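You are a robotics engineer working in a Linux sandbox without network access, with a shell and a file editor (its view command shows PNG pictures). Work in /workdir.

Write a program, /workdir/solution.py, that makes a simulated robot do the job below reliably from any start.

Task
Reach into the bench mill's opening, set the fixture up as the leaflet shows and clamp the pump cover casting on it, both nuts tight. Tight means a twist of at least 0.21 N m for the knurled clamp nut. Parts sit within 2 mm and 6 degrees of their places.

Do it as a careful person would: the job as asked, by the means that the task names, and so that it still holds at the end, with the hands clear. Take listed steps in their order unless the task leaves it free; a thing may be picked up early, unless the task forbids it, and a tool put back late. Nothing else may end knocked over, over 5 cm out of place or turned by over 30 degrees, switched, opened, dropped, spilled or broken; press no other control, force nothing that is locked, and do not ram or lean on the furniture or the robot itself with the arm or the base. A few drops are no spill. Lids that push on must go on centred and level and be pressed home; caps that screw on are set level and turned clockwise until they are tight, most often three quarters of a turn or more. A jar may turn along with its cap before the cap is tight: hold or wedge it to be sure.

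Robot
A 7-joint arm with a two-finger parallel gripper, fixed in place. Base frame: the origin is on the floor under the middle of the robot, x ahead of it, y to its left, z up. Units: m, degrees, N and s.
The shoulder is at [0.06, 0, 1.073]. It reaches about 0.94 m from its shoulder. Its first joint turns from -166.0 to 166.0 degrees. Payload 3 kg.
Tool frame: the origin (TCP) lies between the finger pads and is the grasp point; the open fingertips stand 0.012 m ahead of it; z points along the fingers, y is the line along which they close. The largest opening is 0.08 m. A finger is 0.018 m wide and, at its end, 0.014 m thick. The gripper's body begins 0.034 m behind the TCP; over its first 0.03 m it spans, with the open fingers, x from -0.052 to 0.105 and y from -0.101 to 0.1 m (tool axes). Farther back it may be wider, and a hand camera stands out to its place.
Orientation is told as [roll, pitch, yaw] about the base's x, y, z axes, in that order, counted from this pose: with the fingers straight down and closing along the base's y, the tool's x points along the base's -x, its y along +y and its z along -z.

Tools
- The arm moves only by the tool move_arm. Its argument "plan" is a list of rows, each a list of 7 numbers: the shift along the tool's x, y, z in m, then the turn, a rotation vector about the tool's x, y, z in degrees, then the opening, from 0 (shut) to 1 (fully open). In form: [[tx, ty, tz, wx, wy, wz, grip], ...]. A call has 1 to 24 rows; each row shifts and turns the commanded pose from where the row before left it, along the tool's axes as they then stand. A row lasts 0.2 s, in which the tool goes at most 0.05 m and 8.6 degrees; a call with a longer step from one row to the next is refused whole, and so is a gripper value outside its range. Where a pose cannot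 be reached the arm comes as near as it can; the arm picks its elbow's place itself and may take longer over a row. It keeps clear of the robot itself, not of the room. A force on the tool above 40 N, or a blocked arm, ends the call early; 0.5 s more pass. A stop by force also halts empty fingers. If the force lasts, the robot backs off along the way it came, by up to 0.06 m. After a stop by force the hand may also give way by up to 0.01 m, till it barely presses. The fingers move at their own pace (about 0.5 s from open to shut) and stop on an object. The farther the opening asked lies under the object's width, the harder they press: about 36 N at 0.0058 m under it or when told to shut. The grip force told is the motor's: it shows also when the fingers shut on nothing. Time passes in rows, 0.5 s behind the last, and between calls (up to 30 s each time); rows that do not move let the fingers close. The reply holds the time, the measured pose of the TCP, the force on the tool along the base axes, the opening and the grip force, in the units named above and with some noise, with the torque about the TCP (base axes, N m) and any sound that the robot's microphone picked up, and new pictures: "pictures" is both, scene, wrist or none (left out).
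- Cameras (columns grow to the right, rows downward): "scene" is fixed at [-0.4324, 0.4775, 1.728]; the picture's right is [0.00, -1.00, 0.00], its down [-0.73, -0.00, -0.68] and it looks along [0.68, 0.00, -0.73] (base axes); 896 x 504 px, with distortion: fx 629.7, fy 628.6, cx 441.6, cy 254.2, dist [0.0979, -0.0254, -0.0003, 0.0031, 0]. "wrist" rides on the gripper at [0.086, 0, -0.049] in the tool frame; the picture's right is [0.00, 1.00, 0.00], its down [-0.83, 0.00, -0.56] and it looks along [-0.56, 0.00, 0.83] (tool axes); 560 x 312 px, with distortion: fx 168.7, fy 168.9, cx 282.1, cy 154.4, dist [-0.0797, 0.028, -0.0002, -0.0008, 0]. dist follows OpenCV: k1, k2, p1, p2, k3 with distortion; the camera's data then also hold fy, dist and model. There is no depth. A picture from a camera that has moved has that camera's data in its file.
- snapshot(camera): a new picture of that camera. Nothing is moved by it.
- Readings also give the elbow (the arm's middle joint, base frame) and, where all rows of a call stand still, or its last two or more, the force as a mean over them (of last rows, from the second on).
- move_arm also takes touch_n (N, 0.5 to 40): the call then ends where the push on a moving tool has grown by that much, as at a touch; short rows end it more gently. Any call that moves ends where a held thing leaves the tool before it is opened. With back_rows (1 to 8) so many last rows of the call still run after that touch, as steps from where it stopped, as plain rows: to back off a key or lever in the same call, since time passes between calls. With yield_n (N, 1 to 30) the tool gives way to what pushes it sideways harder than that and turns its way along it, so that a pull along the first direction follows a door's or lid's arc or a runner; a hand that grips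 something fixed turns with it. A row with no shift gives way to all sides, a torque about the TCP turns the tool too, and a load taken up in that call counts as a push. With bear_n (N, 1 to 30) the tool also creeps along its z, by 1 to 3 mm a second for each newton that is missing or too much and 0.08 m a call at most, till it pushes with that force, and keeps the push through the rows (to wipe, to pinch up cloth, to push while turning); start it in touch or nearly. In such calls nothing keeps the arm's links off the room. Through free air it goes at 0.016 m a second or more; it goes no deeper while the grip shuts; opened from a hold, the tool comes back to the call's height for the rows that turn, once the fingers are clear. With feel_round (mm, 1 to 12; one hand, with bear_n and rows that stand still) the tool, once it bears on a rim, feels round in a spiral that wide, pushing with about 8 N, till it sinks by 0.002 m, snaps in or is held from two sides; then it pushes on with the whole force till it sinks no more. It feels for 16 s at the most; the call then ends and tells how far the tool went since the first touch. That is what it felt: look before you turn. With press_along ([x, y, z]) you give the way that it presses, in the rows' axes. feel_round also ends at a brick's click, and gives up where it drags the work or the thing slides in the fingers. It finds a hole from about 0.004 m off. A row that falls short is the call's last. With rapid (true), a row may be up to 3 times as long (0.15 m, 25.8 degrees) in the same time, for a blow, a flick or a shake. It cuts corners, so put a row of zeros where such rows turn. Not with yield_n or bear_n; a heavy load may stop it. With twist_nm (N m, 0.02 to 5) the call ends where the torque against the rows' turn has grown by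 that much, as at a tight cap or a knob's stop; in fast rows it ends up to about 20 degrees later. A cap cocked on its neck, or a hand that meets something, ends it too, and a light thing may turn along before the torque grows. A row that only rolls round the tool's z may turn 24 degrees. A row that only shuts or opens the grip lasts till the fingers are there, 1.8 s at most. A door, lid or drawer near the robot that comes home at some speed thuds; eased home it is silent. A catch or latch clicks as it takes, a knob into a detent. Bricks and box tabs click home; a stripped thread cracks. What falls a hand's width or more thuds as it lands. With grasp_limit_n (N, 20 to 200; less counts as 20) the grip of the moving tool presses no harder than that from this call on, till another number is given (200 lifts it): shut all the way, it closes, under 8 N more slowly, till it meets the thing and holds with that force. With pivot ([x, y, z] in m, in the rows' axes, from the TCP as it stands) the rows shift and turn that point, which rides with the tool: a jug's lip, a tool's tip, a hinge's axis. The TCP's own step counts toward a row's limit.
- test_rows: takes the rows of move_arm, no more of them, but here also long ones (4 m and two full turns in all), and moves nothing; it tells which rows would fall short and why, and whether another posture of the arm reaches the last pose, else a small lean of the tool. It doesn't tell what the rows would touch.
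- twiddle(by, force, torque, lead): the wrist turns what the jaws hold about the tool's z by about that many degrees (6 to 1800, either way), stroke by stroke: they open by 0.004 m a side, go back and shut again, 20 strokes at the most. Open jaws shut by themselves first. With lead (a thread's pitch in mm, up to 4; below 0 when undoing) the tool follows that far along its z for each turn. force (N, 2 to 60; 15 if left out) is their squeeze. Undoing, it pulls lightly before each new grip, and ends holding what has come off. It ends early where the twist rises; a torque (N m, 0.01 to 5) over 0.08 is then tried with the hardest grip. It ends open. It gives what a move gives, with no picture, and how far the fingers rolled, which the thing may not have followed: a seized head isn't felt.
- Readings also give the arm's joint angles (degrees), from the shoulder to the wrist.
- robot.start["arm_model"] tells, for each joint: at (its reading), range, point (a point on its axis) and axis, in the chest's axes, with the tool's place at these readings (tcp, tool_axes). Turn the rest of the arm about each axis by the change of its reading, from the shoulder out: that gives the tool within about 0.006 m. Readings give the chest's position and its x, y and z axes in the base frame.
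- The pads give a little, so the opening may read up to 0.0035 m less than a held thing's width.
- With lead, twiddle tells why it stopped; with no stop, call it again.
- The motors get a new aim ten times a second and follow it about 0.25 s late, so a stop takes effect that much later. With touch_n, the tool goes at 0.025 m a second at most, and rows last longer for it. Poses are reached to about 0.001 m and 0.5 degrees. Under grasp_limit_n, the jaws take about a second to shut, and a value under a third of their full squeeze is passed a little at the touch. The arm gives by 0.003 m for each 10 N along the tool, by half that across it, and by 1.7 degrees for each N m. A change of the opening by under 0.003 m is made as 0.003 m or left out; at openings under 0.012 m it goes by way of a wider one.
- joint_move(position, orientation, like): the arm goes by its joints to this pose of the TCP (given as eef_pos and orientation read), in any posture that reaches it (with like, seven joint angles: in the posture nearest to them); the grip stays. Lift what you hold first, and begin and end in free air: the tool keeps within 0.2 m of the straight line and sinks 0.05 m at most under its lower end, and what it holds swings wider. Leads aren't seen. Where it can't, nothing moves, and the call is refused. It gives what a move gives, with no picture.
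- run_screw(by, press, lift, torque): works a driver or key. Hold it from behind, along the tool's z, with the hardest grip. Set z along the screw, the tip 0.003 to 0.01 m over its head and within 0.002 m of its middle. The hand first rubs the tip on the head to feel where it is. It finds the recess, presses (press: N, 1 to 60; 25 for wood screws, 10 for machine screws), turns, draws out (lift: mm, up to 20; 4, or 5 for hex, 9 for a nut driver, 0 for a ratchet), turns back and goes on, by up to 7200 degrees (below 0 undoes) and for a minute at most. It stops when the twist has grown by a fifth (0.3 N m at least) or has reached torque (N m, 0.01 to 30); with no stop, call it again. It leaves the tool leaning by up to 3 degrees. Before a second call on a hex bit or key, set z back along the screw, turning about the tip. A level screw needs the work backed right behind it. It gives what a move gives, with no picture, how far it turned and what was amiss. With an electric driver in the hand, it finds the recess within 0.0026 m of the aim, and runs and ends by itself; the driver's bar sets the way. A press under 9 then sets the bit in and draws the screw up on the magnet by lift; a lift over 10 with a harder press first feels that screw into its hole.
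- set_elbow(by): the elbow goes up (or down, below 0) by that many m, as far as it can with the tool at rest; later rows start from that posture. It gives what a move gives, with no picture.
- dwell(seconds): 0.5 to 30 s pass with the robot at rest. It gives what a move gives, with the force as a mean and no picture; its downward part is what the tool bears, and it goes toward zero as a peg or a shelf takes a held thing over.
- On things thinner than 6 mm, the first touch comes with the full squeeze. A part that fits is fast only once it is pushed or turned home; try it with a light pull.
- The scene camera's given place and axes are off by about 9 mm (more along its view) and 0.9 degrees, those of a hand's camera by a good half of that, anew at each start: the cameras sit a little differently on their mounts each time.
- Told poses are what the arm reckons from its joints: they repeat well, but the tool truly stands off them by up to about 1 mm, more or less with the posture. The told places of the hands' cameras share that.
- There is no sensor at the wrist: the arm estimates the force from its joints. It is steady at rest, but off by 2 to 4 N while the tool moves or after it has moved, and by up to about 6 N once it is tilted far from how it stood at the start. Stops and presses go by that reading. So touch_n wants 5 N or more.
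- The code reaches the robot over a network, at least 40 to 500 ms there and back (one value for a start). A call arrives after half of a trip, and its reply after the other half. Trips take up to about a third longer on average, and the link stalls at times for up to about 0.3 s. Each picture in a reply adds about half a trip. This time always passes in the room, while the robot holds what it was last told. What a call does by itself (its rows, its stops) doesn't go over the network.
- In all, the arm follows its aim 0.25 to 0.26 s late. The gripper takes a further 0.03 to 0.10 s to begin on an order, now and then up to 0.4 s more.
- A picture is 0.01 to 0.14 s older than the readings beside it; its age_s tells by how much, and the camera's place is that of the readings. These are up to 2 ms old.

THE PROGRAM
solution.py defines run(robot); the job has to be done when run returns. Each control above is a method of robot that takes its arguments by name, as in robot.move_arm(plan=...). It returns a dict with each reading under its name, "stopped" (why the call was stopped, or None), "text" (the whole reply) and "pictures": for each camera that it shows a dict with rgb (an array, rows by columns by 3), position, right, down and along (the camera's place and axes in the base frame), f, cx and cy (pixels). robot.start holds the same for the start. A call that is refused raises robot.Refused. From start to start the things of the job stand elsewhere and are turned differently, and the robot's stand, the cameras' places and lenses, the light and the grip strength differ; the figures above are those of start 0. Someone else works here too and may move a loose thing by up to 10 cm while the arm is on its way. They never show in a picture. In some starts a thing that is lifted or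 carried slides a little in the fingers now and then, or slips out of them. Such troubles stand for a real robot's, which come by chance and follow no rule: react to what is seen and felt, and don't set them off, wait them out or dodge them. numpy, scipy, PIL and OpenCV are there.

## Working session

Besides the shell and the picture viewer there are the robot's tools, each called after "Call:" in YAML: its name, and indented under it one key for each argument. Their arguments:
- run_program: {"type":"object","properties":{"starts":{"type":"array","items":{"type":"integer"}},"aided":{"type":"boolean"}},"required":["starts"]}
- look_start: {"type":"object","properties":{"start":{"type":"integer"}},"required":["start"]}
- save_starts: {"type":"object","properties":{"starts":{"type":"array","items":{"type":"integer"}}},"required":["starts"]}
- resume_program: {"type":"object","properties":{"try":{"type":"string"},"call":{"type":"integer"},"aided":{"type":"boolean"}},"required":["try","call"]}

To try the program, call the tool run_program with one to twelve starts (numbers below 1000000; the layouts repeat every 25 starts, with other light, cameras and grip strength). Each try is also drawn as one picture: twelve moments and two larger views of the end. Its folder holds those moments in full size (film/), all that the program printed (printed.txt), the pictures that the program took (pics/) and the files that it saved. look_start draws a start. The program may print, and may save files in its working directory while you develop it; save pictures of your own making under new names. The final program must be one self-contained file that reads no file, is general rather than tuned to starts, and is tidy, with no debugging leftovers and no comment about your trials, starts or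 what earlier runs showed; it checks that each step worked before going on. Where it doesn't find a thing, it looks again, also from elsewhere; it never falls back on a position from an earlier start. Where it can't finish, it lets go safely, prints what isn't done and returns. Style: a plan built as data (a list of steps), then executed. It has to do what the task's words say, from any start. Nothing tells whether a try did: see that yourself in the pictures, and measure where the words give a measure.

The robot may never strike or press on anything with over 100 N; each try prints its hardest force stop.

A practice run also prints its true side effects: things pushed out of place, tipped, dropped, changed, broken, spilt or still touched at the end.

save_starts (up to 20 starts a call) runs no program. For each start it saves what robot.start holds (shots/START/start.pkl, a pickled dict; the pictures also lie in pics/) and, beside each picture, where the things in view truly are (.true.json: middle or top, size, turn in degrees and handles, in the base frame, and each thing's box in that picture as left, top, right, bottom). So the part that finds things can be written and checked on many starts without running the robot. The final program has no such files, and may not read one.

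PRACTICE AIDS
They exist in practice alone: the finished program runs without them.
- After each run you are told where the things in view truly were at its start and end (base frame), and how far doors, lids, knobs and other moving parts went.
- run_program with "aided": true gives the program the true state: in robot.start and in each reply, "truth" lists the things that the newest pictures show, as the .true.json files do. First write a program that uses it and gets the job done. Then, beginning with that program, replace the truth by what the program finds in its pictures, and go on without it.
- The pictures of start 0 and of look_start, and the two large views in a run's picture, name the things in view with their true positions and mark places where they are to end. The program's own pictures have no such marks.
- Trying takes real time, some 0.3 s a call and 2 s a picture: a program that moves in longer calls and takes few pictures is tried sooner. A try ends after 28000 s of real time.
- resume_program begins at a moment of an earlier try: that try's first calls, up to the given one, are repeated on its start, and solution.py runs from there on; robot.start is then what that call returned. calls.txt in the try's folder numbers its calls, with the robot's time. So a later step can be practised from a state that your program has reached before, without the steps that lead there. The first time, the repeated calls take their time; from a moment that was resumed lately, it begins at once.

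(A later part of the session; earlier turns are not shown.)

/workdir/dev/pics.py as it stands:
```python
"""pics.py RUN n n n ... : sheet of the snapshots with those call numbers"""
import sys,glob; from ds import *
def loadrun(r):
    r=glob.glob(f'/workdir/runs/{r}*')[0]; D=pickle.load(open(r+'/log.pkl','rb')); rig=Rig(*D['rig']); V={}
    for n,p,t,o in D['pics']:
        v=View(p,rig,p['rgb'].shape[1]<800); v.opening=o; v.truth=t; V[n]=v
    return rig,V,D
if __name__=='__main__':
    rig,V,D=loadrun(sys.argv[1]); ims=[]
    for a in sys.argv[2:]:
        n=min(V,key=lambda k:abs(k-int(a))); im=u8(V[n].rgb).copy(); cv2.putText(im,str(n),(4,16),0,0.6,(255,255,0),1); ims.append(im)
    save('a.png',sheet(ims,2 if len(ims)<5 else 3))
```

```bash
cd /workdir/dev; cat src/k_work.py src/l_job.py
```

```text
# ---------------------------------------------------------------- handling one part

SEEN_SCORE = 0.25
SLIDING = np.array([1e-7, 1e-7, 0.01, 1e-6, 0.2, 1e-6])
STILL = [[0.0] * 7] * 2


def others_than(world, part):
    return [other for other in world.parts if other is not part]


def look_again(hand, part):
    """Measures a loose part from close by."""
    found = examine(hand, part.shape, part.middle, others_than(hand.world, part), [part])
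    if found.score < CLOSE_SCORE - 0.04:
        raise Lost(f"the {part.shape.name} is no longer where it was", part)
    part.pose, part.score, part.level = found.pose, found.score, found.level


def widest_opening(hand, pose, width, without):
    """The opening for passing round a part that leaves the most room on both sides of the fingers."""
    spares = np.arange(0.005, 0.0181, 0.001)
    rooms = [min(spare / 2, *hand.world.hand_room(backed_off([pose] * 2, np.c_[[0.004, 0.02]]),
                                                  width + spare, without)) for spare in spares]
    return width + spares[np.argmax(np.round(rooms, 4))]


def last_look(hand, part, pose):
    """A part's pose as checked from where the hand stands, if it shows from there."""
    matcher = Matcher(hand.world, part.shape, [hand.look()], others_than(hand.world, part))
    if matcher.share(pose) < 0.55:
        return pose
    seen = matcher.refine(pose, LEVEL, [0.003, 0.0])
    if part.shape.spins:
        seen = seen @ turn(Z, heading_of((inverse(seen) @ pose)[:, 0]))
    note("last", matcher.share(pose), matcher.score(seen), gap_between(seen, pose)[0] * 1e3)
    if matcher.score(seen) < SEEN_SCORE or gap_between(seen, pose)[0] > 0.004:
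        raise Trouble(f"the {part.shape.name} does not lie as it did")
    return between(pose, seen, 2)[0]


def descend(hand, goal):
    """Brings the hand down from just above a pose that is close to things."""
    hand.line(backed_off(goal, 0.025), touch_n=8)
    hand.line(goal, step=0.003, touch_n=7)
    if gap_between(hand.pose, goal)[0] > 0.003:
        hand.world.snags.append(goal)
        raise Trouble("the hand met something on its way down")


def take(hand, part, carry):
    """Picks a part up."""
    grasp = carry.grasp
    hand.set_opening(widest_opening(hand, carry.start @ grasp.tool, grasp.width, (part,)))
    hand.travel(backed_off(carry.start @ grasp.tool, APPROACH))
    pose = last_look(hand, part, carry.start)
    descend(hand, pose @ grasp.tool)
    in_hand = inverse(hand.pose) @ pose
    hand.set_opening(0.0)
    if hand.opening < SHUT and part.score < PLAIN_SCORE and not grasp.rough:
        hand.world.mirages.append(part)
        raise Lost(f"there was no {part.shape.name} between the fingers", part)
    if hand.opening < SHUT or not (grasp.rough or -0.004 < hand.opening - grasp.width < 0.002):
        hand.world.snags.append(pose @ grasp.tool)
        raise Trouble(f"the fingers did not close on the {part.shape.name} as they should")
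    centring = inverse(grasp.tool)[1, 3] - in_hand[1, 3]
    hand.held, hand.held_width, hand.in_hand = part, hand.opening + 0.001, shift(0, centring, 0) @ in_hand
    hand.line(shift(0, 0, 0.03) @ hand.commanded, step=0.01)


def shove(hand, part, stroke):
    """Draws a part over the surface that it lies on."""
    hand.set_opening(stroke.opening)
    hand.travel(backed_off(stroke.start, APPROACH))
    descend(hand, stroke.start)
    if stroke.pressing:
        hand.press(plan=STILL * 4)
        pulled = shift(stroke.end[:3, 3] - stroke.start[:3, 3]) @ hand.commanded
        hand.press(plan=hand.rows_to(between(hand.commanded, pulled, 24)))
    else:
        hand.line(stroke.end, step=0.004, touch_n=15)
    part.pose = shift(*(hand.pose - stroke.touch)[:2, 3], 0) @ part.pose
    hand.line(backed_off(hand.commanded, APPROACH), step=0.01)
    hand.set_opening(0.04)


def check_hold(hand):
    """Looks whether the held part has slid or turned between the fingers, and notes how it lies."""
    part, view = hand.held, hand.look()
    if abs(hand.opening + 0.001 - hand.held_width) > 0.003:
        raise Trouble(f"the {part.shape.name} has shifted in the fingers")
    matcher = Matcher(hand.world, part.shape, [view])
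    believed, closing = view.tool @ hand.in_hand, view.tool[:3, 1]
    down = unit(closing * closing[2] - Z)
    axes = np.c_[np.cross(closing, down), closing, down]
    pivot = apply(inverse(hand.in_hand), (0, 0, 0.007))
    trials = [shift(slide * down) @ believed @ shift(pivot) @ turn(hand.in_hand[1, :3], tilt) @ shift(-pivot)
              for slide, tilt in product((0.0, 0.004), (0, -12, 12))]
    pose = max((matcher.refine(pose, SLIDING, [0.003, 0.0, 0.0], axes, pivot) for pose in trials),
               key=matcher.score)
    slide, angle = (apply(pose, pivot) - apply(believed, pivot)) @ down, gap_between(believed, pose)[1]
    note("hold", part.shape.name, matcher.score(believed), matcher.score(pose), slide * 1e3,
         np.degrees(rotvec_of(inverse(view.tool) @ pose @ inverse(hand.in_hand)))[1])
    if (slide > 0.003 or angle > 6) and matcher.score(pose) > max(0.4, matcher.score(believed) + 0.2):
        hand.in_hand = inverse(view.tool) @ pose


def bring_over(hand, end, height):
    """Carries the held part to a height over the pose in which it is to be left."""
    over = shift(0, 0, height) @ end
    hand.travel(over @ inverse(hand.in_hand))
    check_hold(hand)
    hand.line(over @ inverse(hand.in_hand), touch_n=8)


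def height_over(hand, end):
    return (hand.pose @ hand.in_hand)[2, 3] - end[2, 3]


def lower(hand, end, beyond):
    """Lowers the held part gently until it touches, or is a little beyond a pose."""
    hand.line(shift(0, 0, -beyond) @ end @ inverse(hand.in_hand), step=0.002, touch_n=6)


def let_go(hand):
    """Opens the fingers where they are and draws them back."""
    part, hand.held = hand.held, None
    part.pose = hand.pose @ hand.in_hand
    hand.set_opening(min(widest_opening(hand, hand.pose, hand.opening + 0.001, (part,)), hand.opening + 0.013))
    hand.line(backed_off(hand.commanded, APPROACH), step=0.01)


def put_down(hand, end):
    hand.travel(shift(0, 0, 0.02) @ end @ inverse(hand.in_hand))
    lower(hand, end, 0.004)
    let_go(hand)


def work_home(hand, end, lead_in):
    """Lowers the held part into its place, feeling round for the fit; gives whether it is home."""
    entered = min(lead_in - 0.004, 0.006)
    for spiral in (3, 6):
        bring_over(hand, end, lead_in + 0.012)
        lower(hand, end, 0.001)
        for _ in range(3):
            before = height_over(hand, end)
            if before < 0.0015:
                return True
            if before < entered:
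                hand.press(plan=STILL * 3)
            else:
                hand.press(plan=STILL, feel_round=spiral)
            if height_over(hand, end) > before - 0.001:
                break
        if height_over(hand, end) < entered:
            return True
        hand.line(shift(0, 0, lead_in + 0.012 - height_over(hand, end)) @ hand.commanded, step=0.004)
    return False


def shows_at(hand, part, pose, views):
    matcher = Matcher(hand.world, part.shape, views, others_than(hand.world, part))
    found = matcher.refine(pose, LEVEL, [0.002, 0.0])
    distance, angle = gap_between(pose, found)
    note("seat", part.shape.name, matcher.score(found), distance * 1e3, angle)
    return matcher.score(found) > SEEN_SCORE and distance < 0.003 and (part.shape.spins or angle < 4)


def confirm(hand, part, pose):
    """Notes a part as fitted if the pictures show it in a pose, from here or from elsewhere."""
    middle, view = apply(pose, part.shape.middle), hand.look()
    for attempt in range(3):
        if shows_at(hand, part, pose, [view]):
            part.pose, part.fitted = pose, True
            return
        if attempt < 2:
            view = hand.look_at(middle, 0.12, away_from=middle - view.eye, steepest=40)
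    part.fitted = False
    raise Trouble(f"the {part.shape.name} does not sit in its place")


# ---------------------------------------------------------------- the steps

NUT_TORQUE, TIGHT_ENOUGH = 0.4, 0.3
THREAD_PITCH, THREAD_LENGTH = 1.25, 0.008
ATTEMPTS = 10


def loose_parts(hand, shape):
    """The parts of a shape that are still to be fitted, those with the most room first."""
    def room(part):
        on_fixture = part.middle[2] > PLATE_Z
        return hand.world.part_room(part, shift(0, 0, 0.02) @ part.pose)[0] - lean_of(part.pose) / 5000 + on_fixture
    return sorted((p for p in hand.world.parts if p.shape is shape and not p.fitted), key=room)[::-1]


def move_aside(hand, part, aside):
    """Moves a part into the open by the surest means that will do; gives whether one did."""
    carry = plan_tidying(Planner(hand, part), aside) or plan_moving(hand, part)
    stroke = (not carry or carry.grasp.doubt > 0.5) and plan_shoving(hand, part)
    note("tidy", carry and carry.grasp.rough, carry and carry.grasp.doubt, carry and carry.cost, carry and lean_of(carry.end), stroke and stroke.pressing, stroke and stroke.cost)
    if stroke:
        shove(hand, part, stroke)
    elif carry:
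        take(hand, part, carry)
        put_down(hand, carry.end)
    return bool(stroke or carry)


def clear_way(hand, part):
    """Moves aside a loose part that is in the way of another; gives whether there was one."""
    near = [p for p in others_than(hand.world, part) if not p.fitted and p.distance(part.middle) < 0.11]
    near.sort(key=lambda p: (not plan_tidying(Planner(hand, part, [p]), aside=True), p.distance(part.middle)))
    for other in near:
        look_again(hand, other)
        if move_aside(hand, other, aside=True):
            return True
    return False


def fetch(hand, step):
    """Takes a part so that it can go straight to its place, tidying first where that is needed."""
    for _ in range(6):
        parts = loose_parts(hand, step.shape)
        if not parts:
            raise Lost(f"no loose {step.shape.name} has been found")
        for part in parts:
            look_again(hand, part)
            carry = Planner(hand, part).carry_to(spins_of(step.shape, step.seat))
            note("plan", part.shape.name, part.middle * 1e3, lean_of(part.pose), part.score, carry and carry.cost)
            if carry:
                take(hand, part, carry)
                return part, carry.end
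        if not (any(move_aside(hand, part, aside=False) for part in parts)
                or any(clear_way(hand, part) for part in parts)):
            raise Lost(f"no way was found to take the {step.shape.name}", parts[0])
    raise Trouble(f"the {step.shape.name} could not be set upright")


def fit(hand, step):
    """Puts a part into its place on the fixture."""
    part, end = fetch(hand, step)
    if not work_home(hand, end, step.lead_in):
        raise Trouble(f"the {step.shape.name} would not go home")
    let_go(hand)
    confirm(hand, part, step.seat)


def twist_reached(stopped):
    """The torque that a reason for the end of twiddling vouches for."""
    told = re.search(r"at about ([\d.]+) N m", stopped)
    return NUT_TORQUE if "torque asked for" in stopped else float(told[1]) if told else 0.0


def tighten(hand, step):
    """Runs a nut down its stud until the twist says that it is tight."""
    nut = min((p for p in hand.world.parts if p.shape is NUT and p.fitted),
              key=lambda p: gap_between(p.pose, step.seat)[0])
    hold = hand_at(step.seat[:3, 3] + (nut.pose[2, 3] - step.seat[2, 3] + 0.0175) * Z)
    hand.set_opening(NUT.grips[0, 2] + 0.012)
    hand.travel(backed_off(hold, 0.03))
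    if hand.line(hold, step=0.003, touch_n=8):
        raise Trouble("the hand met something on its way to the nut")
    for _ in range(6):
        stopped = hand.call("twiddle", by=1800, force=15, torque=NUT_TORQUE, lead=THREAD_PITCH)
        if stopped:
            break
    nut.pose = shift(0, 0, max(hand.pose[2, 3] - hold[2, 3], step.seat[2, 3] - nut.pose[2, 3])) @ nut.pose
    hand.line(backed_off(hand.commanded, APPROACH), step=0.01)
    if twist_reached(stopped or "") < TIGHT_ENOUGH:
        raise Trouble(f"the nut did not come tight: {stopped}")
    confirm(hand, nut, step.seat)


@dataclass
class Step:
    """An action on a part, its pose afterward, and how far above that it meets the fixture."""
    name: str
    action: callable
    shape: Shape
    seat: np.ndarray
    lead_in: float = 0.0


def seat(xy, height, heading=0.0):
    return shift(*xy, PLATE_Z + height) @ turn(Z, heading)


SIDES = ("left", "right")
PLAN = [
    *[Step(f"{where} rest pad", fit, PAD, seat(xy, -0.010), 0.010)
      for where, xy in zip((*SIDES, "front"), PAD_HOLES)],
    *[Step(f"{side} locating pin", fit, PIN, seat(xy, -0.010), 0.010) for side, xy in zip(SIDES, PIN_HOLES)],
    *[Step(f"{side} heel post", fit, POST, seat(xy, -0.010), 0.010) for side, xy in zip(SIDES, POST_HOLES)],
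    Step("casting", fit, CASTING, seat((-0.0075, 0), 0.014), 0.017),
    *[Step(f"{side} strap clamp", fit, CLAMP, seat((0, y), 0.022, heading), 0.033)
      for side, y, heading in zip(SIDES, (0.087, -0.087), (-90, 90))],
    *[Step(f"{side} washer", fit, WASHER, seat(xy, 0.034), 0.021) for side, xy in zip(SIDES, STUDS)],
    *[Step(f"{side} nut on its stud", fit, NUT, seat(xy, 0.039 + THREAD_LENGTH), 0.008)
      for side, xy in zip(SIDES, STUDS)],
    *[Step(f"{side} nut tight", tighten, NUT, seat(xy, 0.039)) for side, xy in zip(SIDES, STUDS)],
]


def put_aside(hand):
    """Puts the held part down in the open, or failing that right under the hand."""
    part = hand.held
    hand.line(shift(0, 0, 0.02) @ hand.commanded, step=0.004, touch_n=15)
    part.pose = hand.pose @ hand.in_hand
    ends, costs = open_places(hand, part)
    costs += stand_costs(hand, ends @ inverse(hand.in_hand), hand.held_width + 0.005, (part,))
    for k in np.argsort(costs)[:min(4, np.isfinite(costs).sum())]:
        try:
            return put_down(hand, ends[k])
        except Lost:
            raise
        except Trouble:
            continue
    hand.line(shift(0, 0, BENCH_Z - hand.pose[2, 3]) @ hand.commanded, step=0.003, touch_n=6)
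    let_go(hand)


def make_safe(hand):
    """Leaves the hand empty, open and in free air."""
    if hand.held:
        put_aside(hand)
    else:
        hand.set_opening(hand.opening + 0.008 * (hand.grip == 0))
        hand.line(backed_off(hand.commanded, 0.03), step=0.005, touch_n=15)


def recover(hand, trouble, afresh):
    """Frees the hand and finds what has been lost, or afresh all parts that lie about."""
    world = hand.world
    make_safe(hand)
    if afresh:
        world.parts = [part for part in world.parts if part.fitted or part.middle[2] > PLATE_Z]
    if isinstance(trouble, Lost):
        world.parts = others_than(world, trouble.part)
    if afresh or isinstance(trouble, Lost):
        take_stock(hand)


def carry_out(hand, step):
    """Does a step, mending what goes wrong on the way."""
    trouble = None
    for attempt in range(ATTEMPTS):
        try:
            if trouble:
                recover(hand, trouble, afresh=attempt % 4 == 0)
            step.action(hand, step)
            return
        except Trouble as error:
            trouble = error
            print(f"{step.name}: {error}")
    raise GiveUp(str(trouble))


def run(robot):
    hand, to_do = Hand(robot, World()), list(PLAN)
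    try:
        take_bearings(hand)
        take_stock(hand)
        while to_do:
            carry_out(hand, to_do[0])
            to_do.pop(0)
        print("The fixture is set up and the casting is clamped.")
    except (GiveUp, Trouble) as reason:
        print(f"Stopped: {reason}. Not done: {', '.join(step.name for step in to_do)}.")
    try:
        make_safe(hand)
        hand.travel(hand_at((-0.2, 0.0, 1.0)))
    except (GiveUp, Trouble) as reason:
        print(f"The arm stays where it is: {reason}.")
```

```bash
cd /workdir/dev; cat src/a_head.py src/b_model.py src/c_geom.py src/d_arm.py src/e_world.py
```

```text
"""Sets up the pump cover fixture in the bench mill and clamps the casting on it.

All poses are 4 x 4 matrices in the station frame: its origin is on the floor under
the point midway between the fixture's studs, x points into the mill, y to the left.
A part's own frame has its origin in the middle of its foot and z along its axis.
"""
import re
from contextlib import suppress
from dataclasses import dataclass, field
from functools import cached_property, lru_cache
from itertools import product

import cv2
import numpy as np
from scipy import ndimage
from scipy.optimize import least_squares
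from scipy.spatial import ConvexHull, cKDTree
from scipy.spatial.transform import Rotation

# ---------------------------------------------------------------- the station

BENCH_Z, BOARD_Z, TRAY_Z, PLATE_Z, STUD_TOP = 0.730, 0.745, 0.760, 0.835, 0.8895
BENCH_FRONT, BENCH_RIGHT = -0.257, -0.43
MILL_SIDE, WALL = 0.205, 0.010
# The chip tray, its lip, the saddle, the way cover, the table and the fixture plate:
# the span in x, half the width and the span in z of each.
MILL_BLOCKS = [((-0.157, 0.5), MILL_SIDE, (BENCH_Z, TRAY_Z)),
               ((-0.157, -0.150), MILL_SIDE, (TRAY_Z, 0.790)),
               ((-0.1025, 0.0875), 0.110, (TRAY_Z, 0.785)),
               ((0.0775, 0.5), 0.075, (TRAY_Z, 0.805)),
               ((-0.0925, 0.0775), 0.171, (0.785, 0.815)),
               ((-0.076, 0.060), 0.146, (0.815, PLATE_Z))]
WALL_PROFILE = [(-0.155, 0.73), (-0.155, 0.804), (0.085, 0.861), (0.14, 0.97), (0.17, 1.2), (0.17, 1.6)]
LEAFLET_FOOT = [(0.205, 0.245), (0.105, 0.655)]
LEAFLET_RISE = (0.130, 0.032, 0.275)
PAD_HOLES = [(0.0, 0.051), (0.0, -0.051), (-0.045, 0.0)]
PIN_HOLES = [(-0.036, 0.036), (-0.036, -0.036)]
POST_HOLES = [(0.0, 0.116), (0.0, -0.116)]
STUDS = [(0.0, 0.086), (0.0, -0.086)]
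RINGS = np.array([(x, y, PLATE_Z + 0.0007) for x, y in PAD_HOLES + PIN_HOLES + POST_HOLES])
SPIGOT_LENGTH = 0.010
RING_RADII = (0.0053, 0.011)
WASHER_PEGS = [(-0.0856, 0.03, 0.023), (-0.0856, -0.03, 0.023)]

# ---------------------------------------------------------------- the robot

STRAIGHT_ELBOW = 28.0
FULL_OPENING, SHUT = 0.08, 0.003
FINGERTIP = 0.012

# ---------------------------------------------------------------- geometry

X, Y, Z = np.eye(3)
FINGERS_DOWN = np.diag([-1.0, 1.0, -1.0, 1.0])
SQUARE = np.array([(1, 1), (1, -1), (-1, -1), (-1, 1)])


class Trouble(Exception):
    """A step went wrong in a way that a fresh look may mend."""


class Lost(Trouble):
    """A part is not where it was believed to be, or has not been found at all."""

    def __init__(self, message, part=None):
        super().__init__(message)
        self.part = part


class GiveUp(Exception):
    """The job cannot be finished."""


def unit(v):
    v = np.asarray(v, float)
    return v / np.maximum(np.linalg.norm(v, axis=-1, keepdims=True), 1e-12)


def shift(x, y=None, z=None):
    pose = np.eye(4)
    pose[:3, 3] = x if y is None else (x, y, z)
    return pose


def turn(axis, degrees):
    return twist(np.radians(degrees) * unit(axis))


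def twist(rotvec):
    pose = np.eye(4)
    pose[:3, :3] = cv2.Rodrigues(np.asarray(rotvec, float))[0]
    return pose


def inverse(pose):
    out = np.eye(4)
    out[:3, :3] = pose[:3, :3].T
    out[:3, 3] = -pose[:3, :3].T @ pose[:3, 3]
    return out


def apply(pose, points):
    return np.asarray(points, float) @ pose[:3, :3].T + pose[:3, 3]


def rotvec_of(pose):
    return Rotation.from_matrix(pose[:3, :3]).as_rotvec()


def angle_between(a, b):
    return float(np.degrees(np.arccos(np.clip(unit(a) @ unit(b), -1, 1))))


def lean_of(pose):
    """How far a part's axis leans from upright, in degrees."""
    return angle_between(pose[:3, 2], Z)


def heading_of(v):
    return float(np.degrees(np.arctan2(v[1], v[0])))


def gap_between(a, b):
    """Distance and angle from one pose to another."""
    step = inverse(a) @ b
    return np.linalg.norm(step[:3, 3]), np.degrees(np.linalg.norm(rotvec_of(step)))


def between(a, b, count):
    """Poses on the straight way from a (left out) to b."""
    spin = rotvec_of(inverse(a) @ b)
    return [shift((b[:3, 3] - a[:3, 3]) * k / count) @ a @ twist(spin * k / count)
            for k in range(1, count + 1)]


def hand_at(point, yaw=0.0, pitch=0.0):
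    """Fingers down at a point; a positive pitch raises the hand camera's side."""
    return shift(point) @ turn(Z, yaw) @ turn(Y, pitch) @ FINGERS_DOWN


def circle(radius, z=0.0, count=24, centre=(0.0, 0.0)):
    a = np.arange(count) * 2 * np.pi / count
    return np.c_[centre[0] + radius * np.cos(a), centre[1] + radius * np.sin(a),
                 np.full(count, z)]


def along_path(corners, step, closed=False):
    """Points at most a step apart along a polyline."""
    corners = np.asarray(corners, float)
    ends = np.roll(corners, -1, 0) if closed else corners[1:]
    runs = [np.linspace(a, b, int(np.linalg.norm(b - a) / step) + 1, endpoint=False)
            for a, b in zip(corners, ends)]
    return np.vstack(runs + ([] if closed else [corners[-1:]]))


def box_distance(points, centre, half):
    d = np.abs(points - centre) - half
    return np.sqrt((np.maximum(d, 0) ** 2).sum(-1)) + np.minimum(d.max(-1), 0)


# ---------------------------------------------------------------- the arm's model

class Arm:
    """Kinematics and a model of spheres for the links, from the robot's arm model."""

    def __init__(self, start):
        model = start["arm_model"]
        self.chest = shift(start["chest position"])
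        self.chest[:3, :3] = np.array(start["chest axes"]).T
        self.zero = np.array(model["at"], float)
        self.low, self.high = np.array(model["range"], float).T
        self.points = np.array(model["point"], float)
        self.axes = unit(model["axis"])
        self.tool = shift(model["tcp"])
        self.tool[:3, :3] = Rotation.from_matrix(np.array(model["tool_axes"]).T).as_matrix()
        self.base = np.eye(4)
        elbow, wrist, across = self.points[3], self.points[5], self.axes[5]
        spheres = [(3, elbow, 0.1), (4, wrist, 0.058), (4, wrist + 0.07 * across, 0.06)]
        spheres += [(3, elbow + (wrist - elbow) * k, 0.09) for k in (0.2, 0.4)]
        spheres += [(4, elbow + (wrist - elbow) * k + 0.05 * across, 0.065) for k in (0.6, 0.8)]
        spheres += [(5, apply(self.tool, [0, 0, -z]), 0.05) for z in (0.15, 0.18, 0.21, 0.24)]
        self.sphere_links, self.sphere_centres, self.radii = map(np.array, zip(*spheres))

    @property
    def shoulder(self):
        return apply(self.base @ self.chest, self.points[0])

    def links(self, joints):
        """For each posture, how each link has moved from the model's readings."""
        angles = np.radians(np.atleast_2d(joints) - self.zero)
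        out = np.zeros((len(angles), 7, 4, 4))
        chain = self.base @ self.chest
        for j, (axis, point) in enumerate(zip(self.axes, self.points)):
            cross = np.cross(np.eye(3), axis)
            a = angles[:, j, None, None]
            step = np.tile(np.eye(4), (len(angles), 1, 1))
            step[:, :3, :3] += np.sin(a) * cross + (1 - np.cos(a)) * cross @ cross
            step[:, :3, 3] = point - step[:, :3, :3] @ point
            out[:, j] = chain = chain @ step
        return out

    def tools(self, joints):
        return self.links(joints)[:, 6] @ self.tool

    def spheres(self, joints):
        links = self.links(joints)[:, self.sphere_links]
        return np.einsum("nsij,sj->nsi", links[..., :3, :3], self.sphere_centres) + links[..., :3, 3]

    def first_guess(self, poses):
        local = inverse(self.base @ self.chest) @ poses
        flange = local[:, :3, 3] - 0.15 * local[:, :3, 2] - self.points[0]
        swing = np.degrees(np.arctan2(flange[:, 1], flange[:, 0]))
        yaw = np.degrees(np.arctan2(-local[:, 0, 1], local[:, 1, 1]))
        middle = (self.low[6] + self.high[6]) / 2
        guess = np.tile([0.0, 20, 0, 120, 0, 45, 0], (len(poses), 1))
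        guess[:, 0] = swing
        guess[:, 6] = (swing - yaw - middle + 180) % 360 - 180 + middle
        return guess

    def solve(self, poses, guess=None, rounds=40):
        """Elbow-up joint angles for tool poses, and each one's room to its joint limits."""
        poses = np.asarray(poses).reshape(-1, 4, 4)
        joints = self.first_guess(poses) if guess is None else np.tile(guess, (len(poses), 1))
        weight = np.array([1, 1, 1, 0.3, 0.3, 0.3])
        for k in range(rounds + 1):
            links = self.links(joints)
            tool = links[:, 6] @ self.tool
            spin = Rotation.from_matrix(poses[:, :3, :3] @ tool[:, :3, :3].swapaxes(1, 2))
            error = np.c_[poses[:, :3, 3] - tool[:, :3, 3], spin.as_rotvec()] * weight
            if k == rounds:
                break
            axes = np.einsum("njab,jb->nja", links[..., :3, :3], self.axes)
            points = np.einsum("njab,jb->nja", links[..., :3, :3], self.points) + links[..., :3, 3]
            jacobian = np.dstack([np.cross(axes, tool[:, None, :3, 3] - points), axes]) * weight
            wish = np.radians(joints) * [0, 0, -0.5, 0, -0.1, 0, 0] * (k < rounds - 8)
            square = jacobian.swapaxes(1, 2) @ jacobian + 2e-4 * np.eye(6)
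            rest = error - np.einsum("nja,nj->na", jacobian, wish)
            step = np.degrees(wish + (jacobian @ np.linalg.solve(square, rest[..., None]))[..., 0])
            step *= np.minimum(1, 15 / (np.abs(step).max(1, keepdims=True) + 1e-9))
            joints = np.clip(joints + step, self.low, self.high)
        room = np.minimum(joints - self.low, self.high - joints)
        room[:, 3] = np.minimum(room[:, 3], joints[:, 3] - STRAIGHT_ELBOW)
        return joints, np.where(np.linalg.norm(error, axis=1) < 0.001, room.min(1), -1.0)


# ---------------------------------------------------------------- what is in the way

def hull_planes(corners):
    """Rows (normal, offset) of a convex solid, negative inside."""
    return np.unique(ConvexHull(corners).equations.round(7), axis=0)


class Solids:
    """Convex solids, each given by its planes."""

    def __init__(self, solids):
        self.each = list(solids)
        self.planes = np.vstack(self.each).astype(np.float32)
        self.firsts = np.cumsum([0] + [len(planes) for planes in self.each[:-1]])

    def heights(self, points):
        return self.planes[:, :3] @ np.float32(points).reshape(-1, 3).T + self.planes[:, 3:]

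    def largest(self, values):
        return np.array([v.max(0) for v in np.split(values, self.firsts[1:])])

    def distance(self, points):
        """From points to the nearest solid; negative inside."""
        flat = np.reshape(points, (-1, 3))
        batches = np.array_split(flat, len(flat) // 5000 + 1)
        return np.hstack([self.largest(self.heights(b)).min(0) for b in batches]).reshape(np.shape(points)[:-1])

    def hide(self, eye, points):
        """For each point, whether the straight line to it from the eye cuts a solid."""
        near, far = self.heights(eye) + 0.0002, self.heights(points) + 0.0002
        crossing = near / np.where(near == far, 1e-9, near - far)
        enters = np.where(near > 0, np.where(far < 0, crossing, 2), 0)
        leaves = np.where((near <= 0) & (far > 0), crossing, 1)
        return (self.largest(enters) < -self.largest(-leaves)).any(0)


def moved_planes(planes, pose):
    return planes @ inverse(pose)


def box_corners(xs, ys, zs):
    return np.array([(x, y, z) for x in xs for y in ys for z in zs])


def box_edges(centre, half, step):
    corners = box_corners((-1, 1), (-1, 1), (-1, 1))
    pairs = [(a, b) for a in corners for b in corners if (b - a).sum() == 2 == abs(b - a).sum()]
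    return np.vstack([along_path([centre + a * half, centre + b * half], step) for a, b in pairs])


def hand_boxes(opening):
    """The gripper as boxes (pose, half sizes) in the tool frame; the finger pads come first."""
    g = opening / 2
    spans = [((-0.009, 0.009), (s * g, s * (g + 0.0145)), (-0.007, FINGERTIP)) for s in (1, -1)]
    spans += [((-0.0105, 0.0105), (s * (g + a), s * (g + b)), zs) for s in (1, -1) for a, b, zs in
              [(0.009, 0.021, (-0.015, -0.006)), (0.012, 0.0265, (-0.036, -0.015))]]
    spans += [((-0.021, 0.021), (-0.101, 0.101), (-0.055, -0.034)),
              ((-0.027, 0.027), (-0.104, 0.104), (-0.080, -0.055)),
              ((-0.032, 0.032), (-0.104, 0.104), (-0.115, -0.080)),
              ((-0.053, -0.020), (-0.018, 0.018), (-0.093, -0.0435)),
              ((-0.042, 0.042), (-0.090, 0.090), (-0.155, -0.115)),
              ((0.030, 0.075), (-0.007, 0.007), (-0.112, -0.080))]
    boxes = [(shift(np.mean(s, 1)), np.abs(np.diff(s)[:, 0]) / 2) for s in spans]
    return boxes + [(shift(0.099, 0, -0.074) @ turn(Y, -34), np.array([0.0135, 0.016, 0.016]))]


@lru_cache(maxsize=None)
def hand_points(opening):
    return np.unique(np.vstack([apply(pose, box_edges(0, half, 0.03))
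                                for pose, half in hand_boxes(opening)]).round(5), axis=0)


class World:
    """The furniture as convex solids, the boards, and the parts as last seen.

    Mirages are matches of parts that turned out not to be there when the fingers closed.
    Snags are tool poses that the hand could not get to.
    """

    def __init__(self):
        self.boards = []
        self.parts = []
        self.mirages = []
        self.snags = []
        self.surveys = 0
        solids = [box_corners((BENCH_FRONT - 0.04, 0.6), (-1.5, 0.9), (0.6, BENCH_Z)),
                  box_corners((0.5, 0.6), (-1.5, 1.5), (0.0, 2.0)),
                  box_corners((0.185, 0.5), (-0.41, -0.235), (BENCH_Z, 0.765))]
        self.fixed = [hull_planes(corners)
                      for corners in solids + self.mill_solids() + [self.leaflet_solid()]]
        rims = [along_path([(x, s * y, z) for x, z in WALL_PROFILE[:5]], 0.006)
                for s in (1, -1) for y in (MILL_SIDE, MILL_SIDE - WALL)]
        rims += [along_path([(xs[0], y, zs[1]), (xs[0], -y, zs[1]), (xs[1], -y, zs[1]), (xs[1], y, zs[1])],
                            0.006, closed=True) for xs, y, zs in MILL_BLOCKS if xs[1] < 0.1]
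        rims += [circle(0.004, z, 6, xy) for xy in STUDS for z in np.arange(STUD_TOP, PLATE_Z, -0.006)]
        self.rims = np.vstack(rims)
        self.rebuild()

    @staticmethod
    def mill_solids():
        sides = (-MILL_SIDE, MILL_SIDE)
        solids = [box_corners(xs, (-y, y), zs) for xs, y, zs in MILL_BLOCKS]
        solids.append(box_corners((0.17, 0.5), sides, (0.93, 1.6)))
        solids += [np.vstack([circle(0.004, z, 6, xy) for z in (PLATE_Z, STUD_TOP)]) for xy in STUDS]
        for s in (1, -1):
            for edge in (WALL_PROFILE[:3], WALL_PROFILE[2:5]):
                outline = edge + [(0.5, edge[-1][1]), (0.5, BENCH_Z), (edge[0][0], BENCH_Z)]
                solids.append(np.array([(x, s * y, z) for x, z in outline
                                        for y in (MILL_SIDE, MILL_SIDE - WALL)]))
        return solids

    @staticmethod
    def leaflet_solid():
        foot = np.c_[LEAFLET_FOOT, [BENCH_Z] * 2] - 0.01 * X
        return np.vstack([foot, foot + LEAFLET_RISE, foot + np.multiply(LEAFLET_RISE, (2, 2, 0))])

    def rebuild(self):
        """Takes in the boards' present poses."""
        self.solids = Solids(self.fixed + [board.planes()[0] for board in self.boards])
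        self.pegs = [apply(board.pose, peg) for board in self.boards if board.shape is LEFT_BOARD
                     for peg in WASHER_PEGS]
        self.sockets = [np.r_[xy, PLATE_Z] for xy in PAD_HOLES + PIN_HOLES + POST_HOLES]
        self.sockets += [hole for board in self.boards for hole in apply(board.pose, board.shape.holes[:, :3])]
        self.edges = np.vstack([self.rims] + [board.points() for board in self.boards]
                               + [peg + circle(0.004, 0.004, 6) for peg in self.pegs])

    def distance(self, points):
        return self.solids.distance(points)

    def floor_under(self, points):
        """Height of the level surface under each point."""
        x, y = np.moveaxis(np.asarray(points)[..., :2], -1, 0)
        z = np.full(x.shape, BENCH_Z)
        for board in self.boards:
            z[board.distance(np.stack([x, y, np.full(x.shape, BOARD_Z - 0.005)], -1)) < 0] = BOARD_Z
        for xs, half_width, (_, height) in MILL_BLOCKS:
            z[(x > xs[0]) & (x < xs[1]) & (np.abs(y) < half_width)] = height
        return z

    def sockets_near(self, point, radius):
        return [mouth for mouth in self.sockets if np.linalg.norm((mouth - point)[:2]) < radius]

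    def cloud(self, without=()):
        return np.vstack([self.edges] + [p.points() for p in self.parts if p not in without])

    def hand_room(self, poses, opening, without=(), reach=0.03):
        """For each tool pose, the gripper's distance from everything, capped at reach."""
        poses = np.asarray(poses).reshape(-1, 4, 4)
        own = hand_points(round(opening, 3))
        room = self.distance(own @ poses[:, :3, :3].swapaxes(1, 2) + poses[:, None, :3, 3]).min(1)
        room = np.minimum(room, reach)
        cloud = self.cloud(without)
        for k in np.flatnonzero(room > 0):
            room[k] = min(room[k], hand_distance(apply(inverse(poses[k]), cloud), opening, reach))
        return room

    def part_room(self, part, poses, without=()):
        """For each pose of a part, its distance from the furniture and the other parts."""
        poses = np.asarray(poses).reshape(-1, 4, 4)
        points = part.shape.points @ poses[:, :3, :3].swapaxes(1, 2) + poses[:, None, :3, 3]
        others = cKDTree(self.cloud((part, *without))).query(points, distance_upper_bound=0.05)[0]
        return np.minimum(self.distance(points), others - 0.002).min(1)


@lru_cache(maxsize=None)
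def stacked_hand_boxes(opening):
    poses, halves = zip(*hand_boxes(opening))
    return np.array([inverse(p) for p in poses]), np.array(halves)[:, None]


def hand_distance(points, opening, reach):
    """Least distance from points in the tool frame to the gripper."""
    near = points[box_distance(points, (0.034, 0, -0.072), (0.088, 0.104, 0.084)) < reach]
    if not len(near):
        return reach
    frames, halves = stacked_hand_boxes(round(opening, 3))
    local = near @ frames[:, :3, :3].swapaxes(1, 2) + frames[:, None, :3, 3]
    return min(reach, box_distance(local, 0, halves).min())
```

```bash
cd /workdir/dev; cat src/h_hand.py src/i_stock.py; cat off.py t_why.py
```

```text
# ---------------------------------------------------------------- moving

ROOMY = 0.012
TALLEST_PART = 0.041


class Hand:
    """The robot's tool, moved in the station frame along ways that are checked first."""

    def __init__(self, robot, world):
        self.robot, self.world = robot, world
        self.reply = robot.start
        self.arm = Arm(robot.start)
        self.rig = Rig(np.eye(4))
        self.rig.told_mount = inverse(self.pose) @ self.view_of(robot.start, "wrist").told
        self.aim = self.pose
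        self.grip = 1.0
        self.held = None
        self.held_width = 0.0
        self.in_hand = np.eye(4)

    @property
    def pose(self):
        pose = shift(self.reply["eef_pos"])
        pose[:3, :3] = Rotation.from_euler("xyz", self.reply["orientation"], degrees=True).as_matrix()
        return self.rig.base @ pose @ FINGERS_DOWN

    @property
    def joints(self):
        return np.array(self.reply["joint angles"], float)

    @property
    def opening(self):
        return self.reply["finger_gap"]

    @property
    def force(self):
        return self.rig.base[:3, :3] @ self.reply["force"]

    def view_of(self, reply, camera):
        view = View(reply["pictures"][camera], self.rig, camera == "wrist")
        view.opening = self.opening
        return view

    def look(self, camera="wrist"):
        return self.view_of(self.robot.snapshot(camera=camera), camera)

    def call(self, control, goal=None, **arguments):
        """Uses a control of the robot, and notes the pose (base frame) that it is left aiming at."""
        self.reply = getattr(self.robot, control)(**arguments)
        reached = goal is not None and not self.reply["stopped"]
        self.aim = inverse(self.rig.base) @ (goal if reached else self.pose)
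        if self.held and self.opening < SHUT:
            part, self.held = self.held, None
            raise Lost(f"the {part.shape.name} left the fingers", part)
        return self.reply["stopped"]

    @property
    def commanded(self):
        return self.rig.base @ self.aim

    def rows_to(self, poses):
        rows, last = [], self.commanded
        for pose in poses:
            step = inverse(last) @ pose
            rows.append([*step[:3, 3].tolist(), *np.degrees(rotvec_of(step)).tolist(), self.grip])
            last = pose
        return rows

    def line(self, goal, step=0.03, **options):
        """Goes straight to a pose; gives why it stopped early, or None."""
        while True:
            distance, angle = gap_between(self.commanded, goal)
            count = int(max(distance / step, angle / 8)) + 1
            poses = between(self.commanded, goal, count)[:24]
            stopped = self.call("move_arm", poses[-1], plan=self.rows_to(poses), **options)
            if stopped or count <= 24:
                return stopped

    def set_opening(self, opening, **options):
        self.grip = float(np.clip(opening / FULL_OPENING, 0, 1))
        return self.call("move_arm", self.commanded, plan=[[0, 0, 0, 0, 0, 0, self.grip]], **options)

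    def press(self, **options):
        """Moves with the tool bearing straight down."""
        return self.call("move_arm", bear_n=10, press_along=(-self.pose[2, :3]).tolist(), **options)

    def posture(self, poses):
        """Joint angles for poses, and their room to the joint limits."""
        self.arm.base = self.rig.base
        return self.arm.solve(poses)

    def link_room(self, joints):
        self.arm.base = self.rig.base
        return (self.world.distance(self.arm.spheres(joints)) - self.arm.radii).min(1)

    def room_along(self, postures):
        """The room of hand, links and held part at each of some postures."""
        links = self.link_room(postures)
        poses = self.arm.tools(postures)
        room = np.minimum(links, self.world.hand_room(poses, self.opening, (self.held,)))
        if self.held:
            room = np.minimum(room, self.world.part_room(self.held, poses @ self.in_hand))
        return room

    def way_is_free(self, postures, margin):
        """Whether joint moves through postures keep a margin, or what room their ends have."""
        steps = [np.linspace(a, b, int(np.abs(b - a).max() / 1.5) + 3)
                 for a, b in zip(postures, postures[1:])]
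        way = np.vstack(steps)
        room = self.room_along(way)
        tools = self.arm.tools(way)
        lower_end = tools[[0, -1], 2, 3].min()
        if tools[:, 2, 3].min() < lower_end - (0.04 if lower_end > 0.85 else 0.006):
            return False
        if self.held and tools[:, 0, 3].min() < min(*tools[[0, -1], 0, 3], BENCH_FRONT + 0.05) - 0.005:
            return False
        needed = np.full(len(way), margin)
        for end in (0, -1):
            gone = np.linalg.norm(tools[:, :3, 3] - tools[end, :3, 3], axis=1)
            needed = np.minimum(needed, max(room[end] - 0.002, 0.0005) + 0.15 * gone)
        return bool((room >= needed)[1:].all())

    def way_out(self, pose):
        """A pose, then others that lead in straight legs to where the arm has room all round."""
        way, lengths = [pose], np.arange(0, 0.16, 0.012)
        for directions in ([Z], [Y, -Y, -X, unit(Z + Y), unit(Z - Y), unit(Z - X)], [Z]):
            poses = np.array([shift(d * length) @ way[-1] for d in directions for length in lengths])
            postures, limits = self.posture(poses)
            room = np.where(limits > 1, self.room_along(postures), -1).reshape(len(directions), -1)
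            passable = np.minimum.accumulate(room, 1) > np.minimum(room[:, :1], 0.004) - 0.001
            best = np.argmax(np.where(passable, np.minimum(room, ROOMY) - 0.02 * lengths, -1))
            if best % len(lengths):
                way.append(poses[best])
            if room.flat[best] >= ROOMY - 0.001:
                break
        return way

    @staticmethod
    def ways_between(start, goal):
        """Lists of poses by which to go from one pose to another, the plainest first."""
        def raised(pose, z, back):
            outward = np.sign(pose[1, 3]) * (MILL_SIDE < abs(pose[1, 3]) < MILL_SIDE + 0.1)
            return shift(-back, outward * back / 2, max(z - pose[2, 3], 0.02)) @ pose
        yield [goal]
        for z, back in product((0.0, 0.86, 0.92, 0.98, 1.06), (0.0, 0.07)):
            over_start, over_goal = raised(start, z, back), raised(goal, z, back)
            yield [over_goal, goal]
            yield [over_start, goal]
            yield [over_start, over_goal, goal]
            middle = (over_start[:3, 3] + over_goal[:3, 3]) / 2
            middle[0] = min(middle[0], -0.1)
            yield [over_start, hand_at(middle + 0.03 * Z), over_goal, goal]

    def travel(self, goal):
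        """Goes through free air to a pose, in the elbow-up posture."""
        way_in = self.way_out(goal)[::-1]
        for pose in self.way_out(self.commanded)[1:]:
            if self.line(pose, step=0.015):
                raise Trouble("the arm was stopped on its way out")
        self.cross_to(way_in[0])
        for pose in way_in[1:]:
            if self.line(pose, step=0.005, touch_n=10):
                raise Trouble("the arm was stopped on its way in")

    def cross_to(self, goal):
        refused = 0
        for margin, way in product((0.014, 0.006), self.ways_between(self.pose, goal)):
            postures, limits = self.posture(way)
            if refused < 6 and limits.min() > 0.5 and self.way_is_free([self.joints, *postures], margin):
                try:
                    for pose, joints in zip(way, postures):
                        self.swing(pose, joints)
                    return
                except self.robot.Refused:
                    refused += 1
        raise Trouble("no free way for the arm")

    def swing(self, pose, joints):
        local = inverse(self.rig.base) @ pose @ FINGERS_DOWN
        angles = Rotation.from_matrix(local[:3, :3]).as_euler("xyz", degrees=True)
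        stopped = self.call("joint_move", pose, position=local[:3, 3].tolist(),
                            orientation=angles.tolist(), like=joints.tolist())
        if stopped:
            raise Trouble(f"the arm was stopped on its way: {stopped}")

    def viewpoints(self, target, distance, away_from=None, steepest=0.0):
        """Tool poses from which the hand camera sees a point, the best first."""
        poses, costs = [], []
        mount = self.rig.mount
        for yaw in range(-120, 181, 20):
            for pitch in (-15, 0, 17, 34):
                for slant in (-20, 0, 12):
                    pose = hand_at((0, 0, 0), yaw, pitch)
                    sight = (pose @ mount @ turn(X, -slant))[:3, 2]
                    pose[:3, 3] = target - distance * sight - (pose @ mount)[:3, 3]
                    cost = abs(angle_between(sight, -Z) - steepest) / 25 + abs(slant) / 40
                    if away_from is not None:
                        cost += max(0, 45 - angle_between(sight, away_from)) / 8
                    poses.append(pose)
                    costs.append(cost)
        poses, costs = np.array(poses), np.array(costs)
        own = hand_points(round(self.opening, 3)) @ poses[:, :3, :3].swapaxes(1, 2) + poses[:, None, :3, 3]
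        height = own[..., 2] - np.minimum(self.world.floor_under(own), BOARD_Z)
        good = ~self.world.solids.hide(target, (poses @ mount)[:, :3, 3]) & (height.min(1) > TALLEST_PART + 0.003)
        poses, costs = poses[good], costs[good]
        if not len(poses):
            return []
        joints, limits = self.posture(poses)
        room = np.minimum(self.world.hand_room(poses, self.opening), self.link_room(joints))
        costs += np.abs(joints - self.joints).max(1) / 90 + np.maximum(0, 15 - limits) / 15
        return [poses[k] for k in np.argsort(costs) if limits[k] > 3 and room[k] > 0.012]

    def look_at(self, target, distance, away_from=None, steepest=0.0):
        """A picture of a point from about a distance, or from farther off if need be."""
        for farther in (0.0, 0.02, 0.045, 0.09, 0.16):
            for pose in self.viewpoints(np.asarray(target), distance + farther, away_from, steepest)[:3]:
                try:
                    self.travel(pose)
                    return self.look()
                except Trouble:
                    continue
        raise Trouble("no place to look from")


PLATE_VIEWS = [((-0.07, 0.0, 0.98), 0, 0), ((-0.03, 0.02, 0.94), 55, -12),
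               ((-0.04, 0.0, 0.93), 0, 22), ((-0.03, -0.02, 0.94), -55, -12),
               ((-0.04, 0.0, 0.925), 0, -5)]


def spot_plate(hand):
    """Finds the plate roughly, turning the hand and looking again until it shows."""
    views = [hand.view_of(hand.robot.start, camera) for camera in ("wrist", "scene")]
    for turns in range(8):
        for view in views:
            score, plate = find_plate(view)
            if score > 5.0:
                hand.rig.base = inverse(plate) @ hand.rig.base
                return
        place = hand.pose[:3, 3]
        toward = unit((place - hand.arm.shoulder) * (1, 1, 0))
        swing = turn(Z, (0, 30, -60, -30, 120, 30, -180, 90)[turns])
        place = hand.arm.shoulder + 0.33 * swing[:3, :3] @ toward + 0.12 * Z
        hand.line(hand_at(place, heading_of(place - hand.arm.shoulder)))
        views = [hand.look("wrist"), hand.look("scene")]
    raise GiveUp("the fixture plate was not found")


def take_bearings(hand):
    """Finds the fixture plate exactly and calibrates the hand camera on its rings."""
    spot_plate(hand)
    for attempt in range(3):
        views = []
        for place, yaw, pitch in PLATE_VIEWS:
            hand.travel(hand_at(np.add(place, 0.015 * attempt * Z), yaw + 8 * attempt, pitch))
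            views.append(hand.look())
            score, plate = find_plate(views[0]) if len(views) == 1 else (0, None)
            if score > 5.0:
                hand.rig.base = inverse(plate) @ hand.rig.base
        rings, error = calibrate(hand.rig, views)
        if rings >= 20 and error < 0.3:
            return views
    raise GiveUp("the fixture plate could not be measured")


# ---------------------------------------------------------------- finding the parts

BENCH_SPOTS = [(-0.21, -0.1), (-0.17, -0.33), (-0.06, -0.27), (0.08, -0.33), (-0.04, -0.41),
               (-0.21, 0.08), (-0.17, 0.25), (-0.05, 0.24), (0.08, 0.26), (0.03, 0.42),
               (-0.08, 0.48), (-0.19, 0.42)]
MILL_SPOTS = [(-0.1, 0.13), (0.04, 0.14), (-0.1, 0.0), (0.08, 0.0), (0.04, -0.14), (-0.1, -0.13)]
PLAIN_SCORE, CLOSE_SCORE = 0.5, 0.34


def examine(hand, shape, point, others, earlier=()):
    """The best match for a shape near a point, from two close looks."""
    first = hand.look_at(point, 0.13, steepest=15)
    second = hand.look_at(point, 0.13, away_from=point - first.eye, steepest=30)
    return match(hand.world, shape, point, [first, second], others, earlier)


def missing(world, shape):
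    return KIT[shape] - sum(part.shape is shape for part in world.parts)


def add_if_clear(world, part):
    """Notes a part, if one like it is missing and its place is not taken."""
    taken = any(other.distance(part.points()).min() < -0.003 or other.distance(part.middle) < 0
                for other in world.parts + [m for m in world.mirages if m.shape is part.shape])
    if missing(world, part.shape) and not taken:
        world.parts.append(part)


def find_kind(hand, shape, chart, views):
    """Notes the parts of one shape: plain ones from the survey, doubtful ones after a closer look."""
    def worth_a_look(point):
        return missing(world, shape) and all(part.distance(point) > 0.003 for part in world.parts)

    world, doubtful, examined = hand.world, [], []
    for rank, point in enumerate(chart.spots(shape)[:4 * missing(world, shape) + 4]):
        if worth_a_look(point):
            part = match(world, shape, point, best_views(world, views, point), world.parts)
            if part.score > PLAIN_SCORE and shape is not PIN:
                add_if_clear(world, part)
            else:
                doubtful.append((rank / 50 - part.score, part.middle if part.score > 0.3 else point))
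    for _, point in sorted(doubtful, key=lambda spot: spot[0])[:2 * missing(world, shape) + 3]:
        if worth_a_look(point):
            with suppress(Trouble):
                examined.append(examine(hand, shape, point, world.parts))
                if examined[-1].score > PLAIN_SCORE - 0.05:
                    add_if_clear(world, examined[-1])
    for part in sorted(examined, key=lambda part: -part.score):
        if part.score > CLOSE_SCORE:
            add_if_clear(world, part)


def take_stock(hand):
    """Finds the boards and the parts that are missing, looking again from elsewhere if need be."""
    world = hand.world
    for attempt in range(3):
        spots = [(*xy, BOARD_Z) for xy in BENCH_SPOTS] + [(*xy, 0.81) for xy in MILL_SPOTS] * (attempt > 0)
        aside = apply(turn(Z, 130 * world.surveys), X) * 0.03 * (world.surveys > 0)
        world.surveys += 1
        views = []
        for spot in spots:
            with suppress(Trouble):
                views.append(hand.look_at(spot + aside, 0.21, steepest=8 + 10 * attempt))
        if hand.rig.bench_colour is None:
            hand.rig.bench_colour = bench_colour(views)
        if attempt == 0 or len(world.boards) < 2:
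            find_boards(world, views)
        chart = Chart(world, views, inside_mill=attempt > 0)
        for shape in KIT:
            if missing(world, shape):
                find_kind(hand, shape, chart, views)
        if not any(missing(world, shape) for shape in KIT):
            return


from pics import *
import lib,time
lib.note=lambda *a: print('   note',*[np.round(np.float64(x),2).tolist() if isinstance(x,(float,np.floating,np.ndarray)) else x for x in a])
class R: Refused=Exception
def offline(run,n=None):
    rig,V,D=loadrun(run); r=R(); r.start=D['start']; W=World(); h=Hand(r,W); h.rig=rig
    st=D if n is None else D['states'][max(k for k in D['states'] if k<=n)]
    for name,pose,fitted,level in st['parts']: W.parts.append(Part(SH[name],pose,1,level,fitted))
    for left,pose in st['boards']: W.boards.append(Part(LEFT_BOARD if left else RIGHT_BOARD,pose))
    W.rebuild(); return h,W,V,D
def nearest(W,x,y): return min(W.parts,key=lambda p:np.hypot(p.middle[0]-x/1e3,p.middle[1]-y/1e3))
def desc(c):
    if not c: return None
    f=lambda P:(mm(P[:3,3]),Rotation.from_matrix((P@FINGERS_DOWN)[:3,:3]).as_euler('xyz',degrees=True).round().tolist())
    return f"cost {c.cost:.1f} (grasp {c.grasp.cost:.1f}) take {f(c.start@c.grasp.tool)} leave {f(c.end@c.grasp.tool)} lean {lean_of(c.end):.0f}"
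def mm(v): return (np.asarray(v)*1e3).round().astype(int).tolist()
from off import *
import collections
def why(h,poses,opening,without):
    W=h.world; poses=np.array(poses); out=[]
    ok=(poses[:,2,2]<-0.35)&(np.abs(poses[:,2,1])<0.5)
    below=W.hand_room(poses,opening,without,0.003)
    beside=np.min([W.hand_room(backed_off(poses,g),opening,without,0.008) for g in (0.004,0.02,APPROACH)],axis=0)
    j,l=h.posture(poses); j2,l2=h.posture(backed_off(poses,APPROACH)); lk=np.minimum(h.link_room(j),h.link_room(j2))
    return ok,below,beside,l,l2,lk,j
_why=why
def why(h,P,w,wo): return [np.concatenate(x) for x in zip(*[_why(h,P[i:i+200],w,wo) for i in range(0,len(P),200)])]
def eul(P): return Rotation.from_matrix((P@FINGERS_DOWN)[:3,:3]).as_euler('xyz',degrees=True).round().astype(int).tolist()
def report(h,p,grasps,starts,top=8):
    P=np.array([s@g.tool for g in grasps for s in starts]); w=grasps[0].width+0.007
    ok,below,beside,l,l2,lk,j=why(h,P,w,(p,))
    free=ok&(below>0.0003)&(beside>0.001); reach=(l>2)&(l2>2)
    print(len(P),'ok',ok.sum(),'free',free.sum(),'reach',(ok&reach).sum(),'both',(free&reach).sum(),'links',(free&reach&(lk>0.003)).sum())
    sc=np.minimum.reduce([np.minimum(below,beside)*1e3+1,np.minimum(l,l2)/2,lk*1e3])-100*~ok
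    for k in np.argsort(-sc)[:top]: print('  ',mm(P[k,:3,3]),eul(P[k]),'below %.1f beside %.1f lim %.0f %.0f link %.0f'%(below[k]*1e3,beside[k]*1e3,l[k],l2[k],lk[k]*1e3),j[k].round().astype(int).tolist())
if __name__=='__main__':
  for run,n,sh in (('020_start104',440,CASTING),('020_start109',170,PAD),('020_start113',325,CLAMP)):
    h,W,V,D=offline(run,n)
    for p in [p for p in W.parts if p.shape is sh and not p.fitted]:
        G=grasps_of(sh); print(run,len(G)); report(h,p,G[:3000:1 if len(G)<600 else 2],spins_of(sh,p.pose),5)
        G=rough_grasps(W,p); print(' rough',len(G)); report(h,p,G,[p.pose],5)
  print(h.arm.low,h.arm.high)
```

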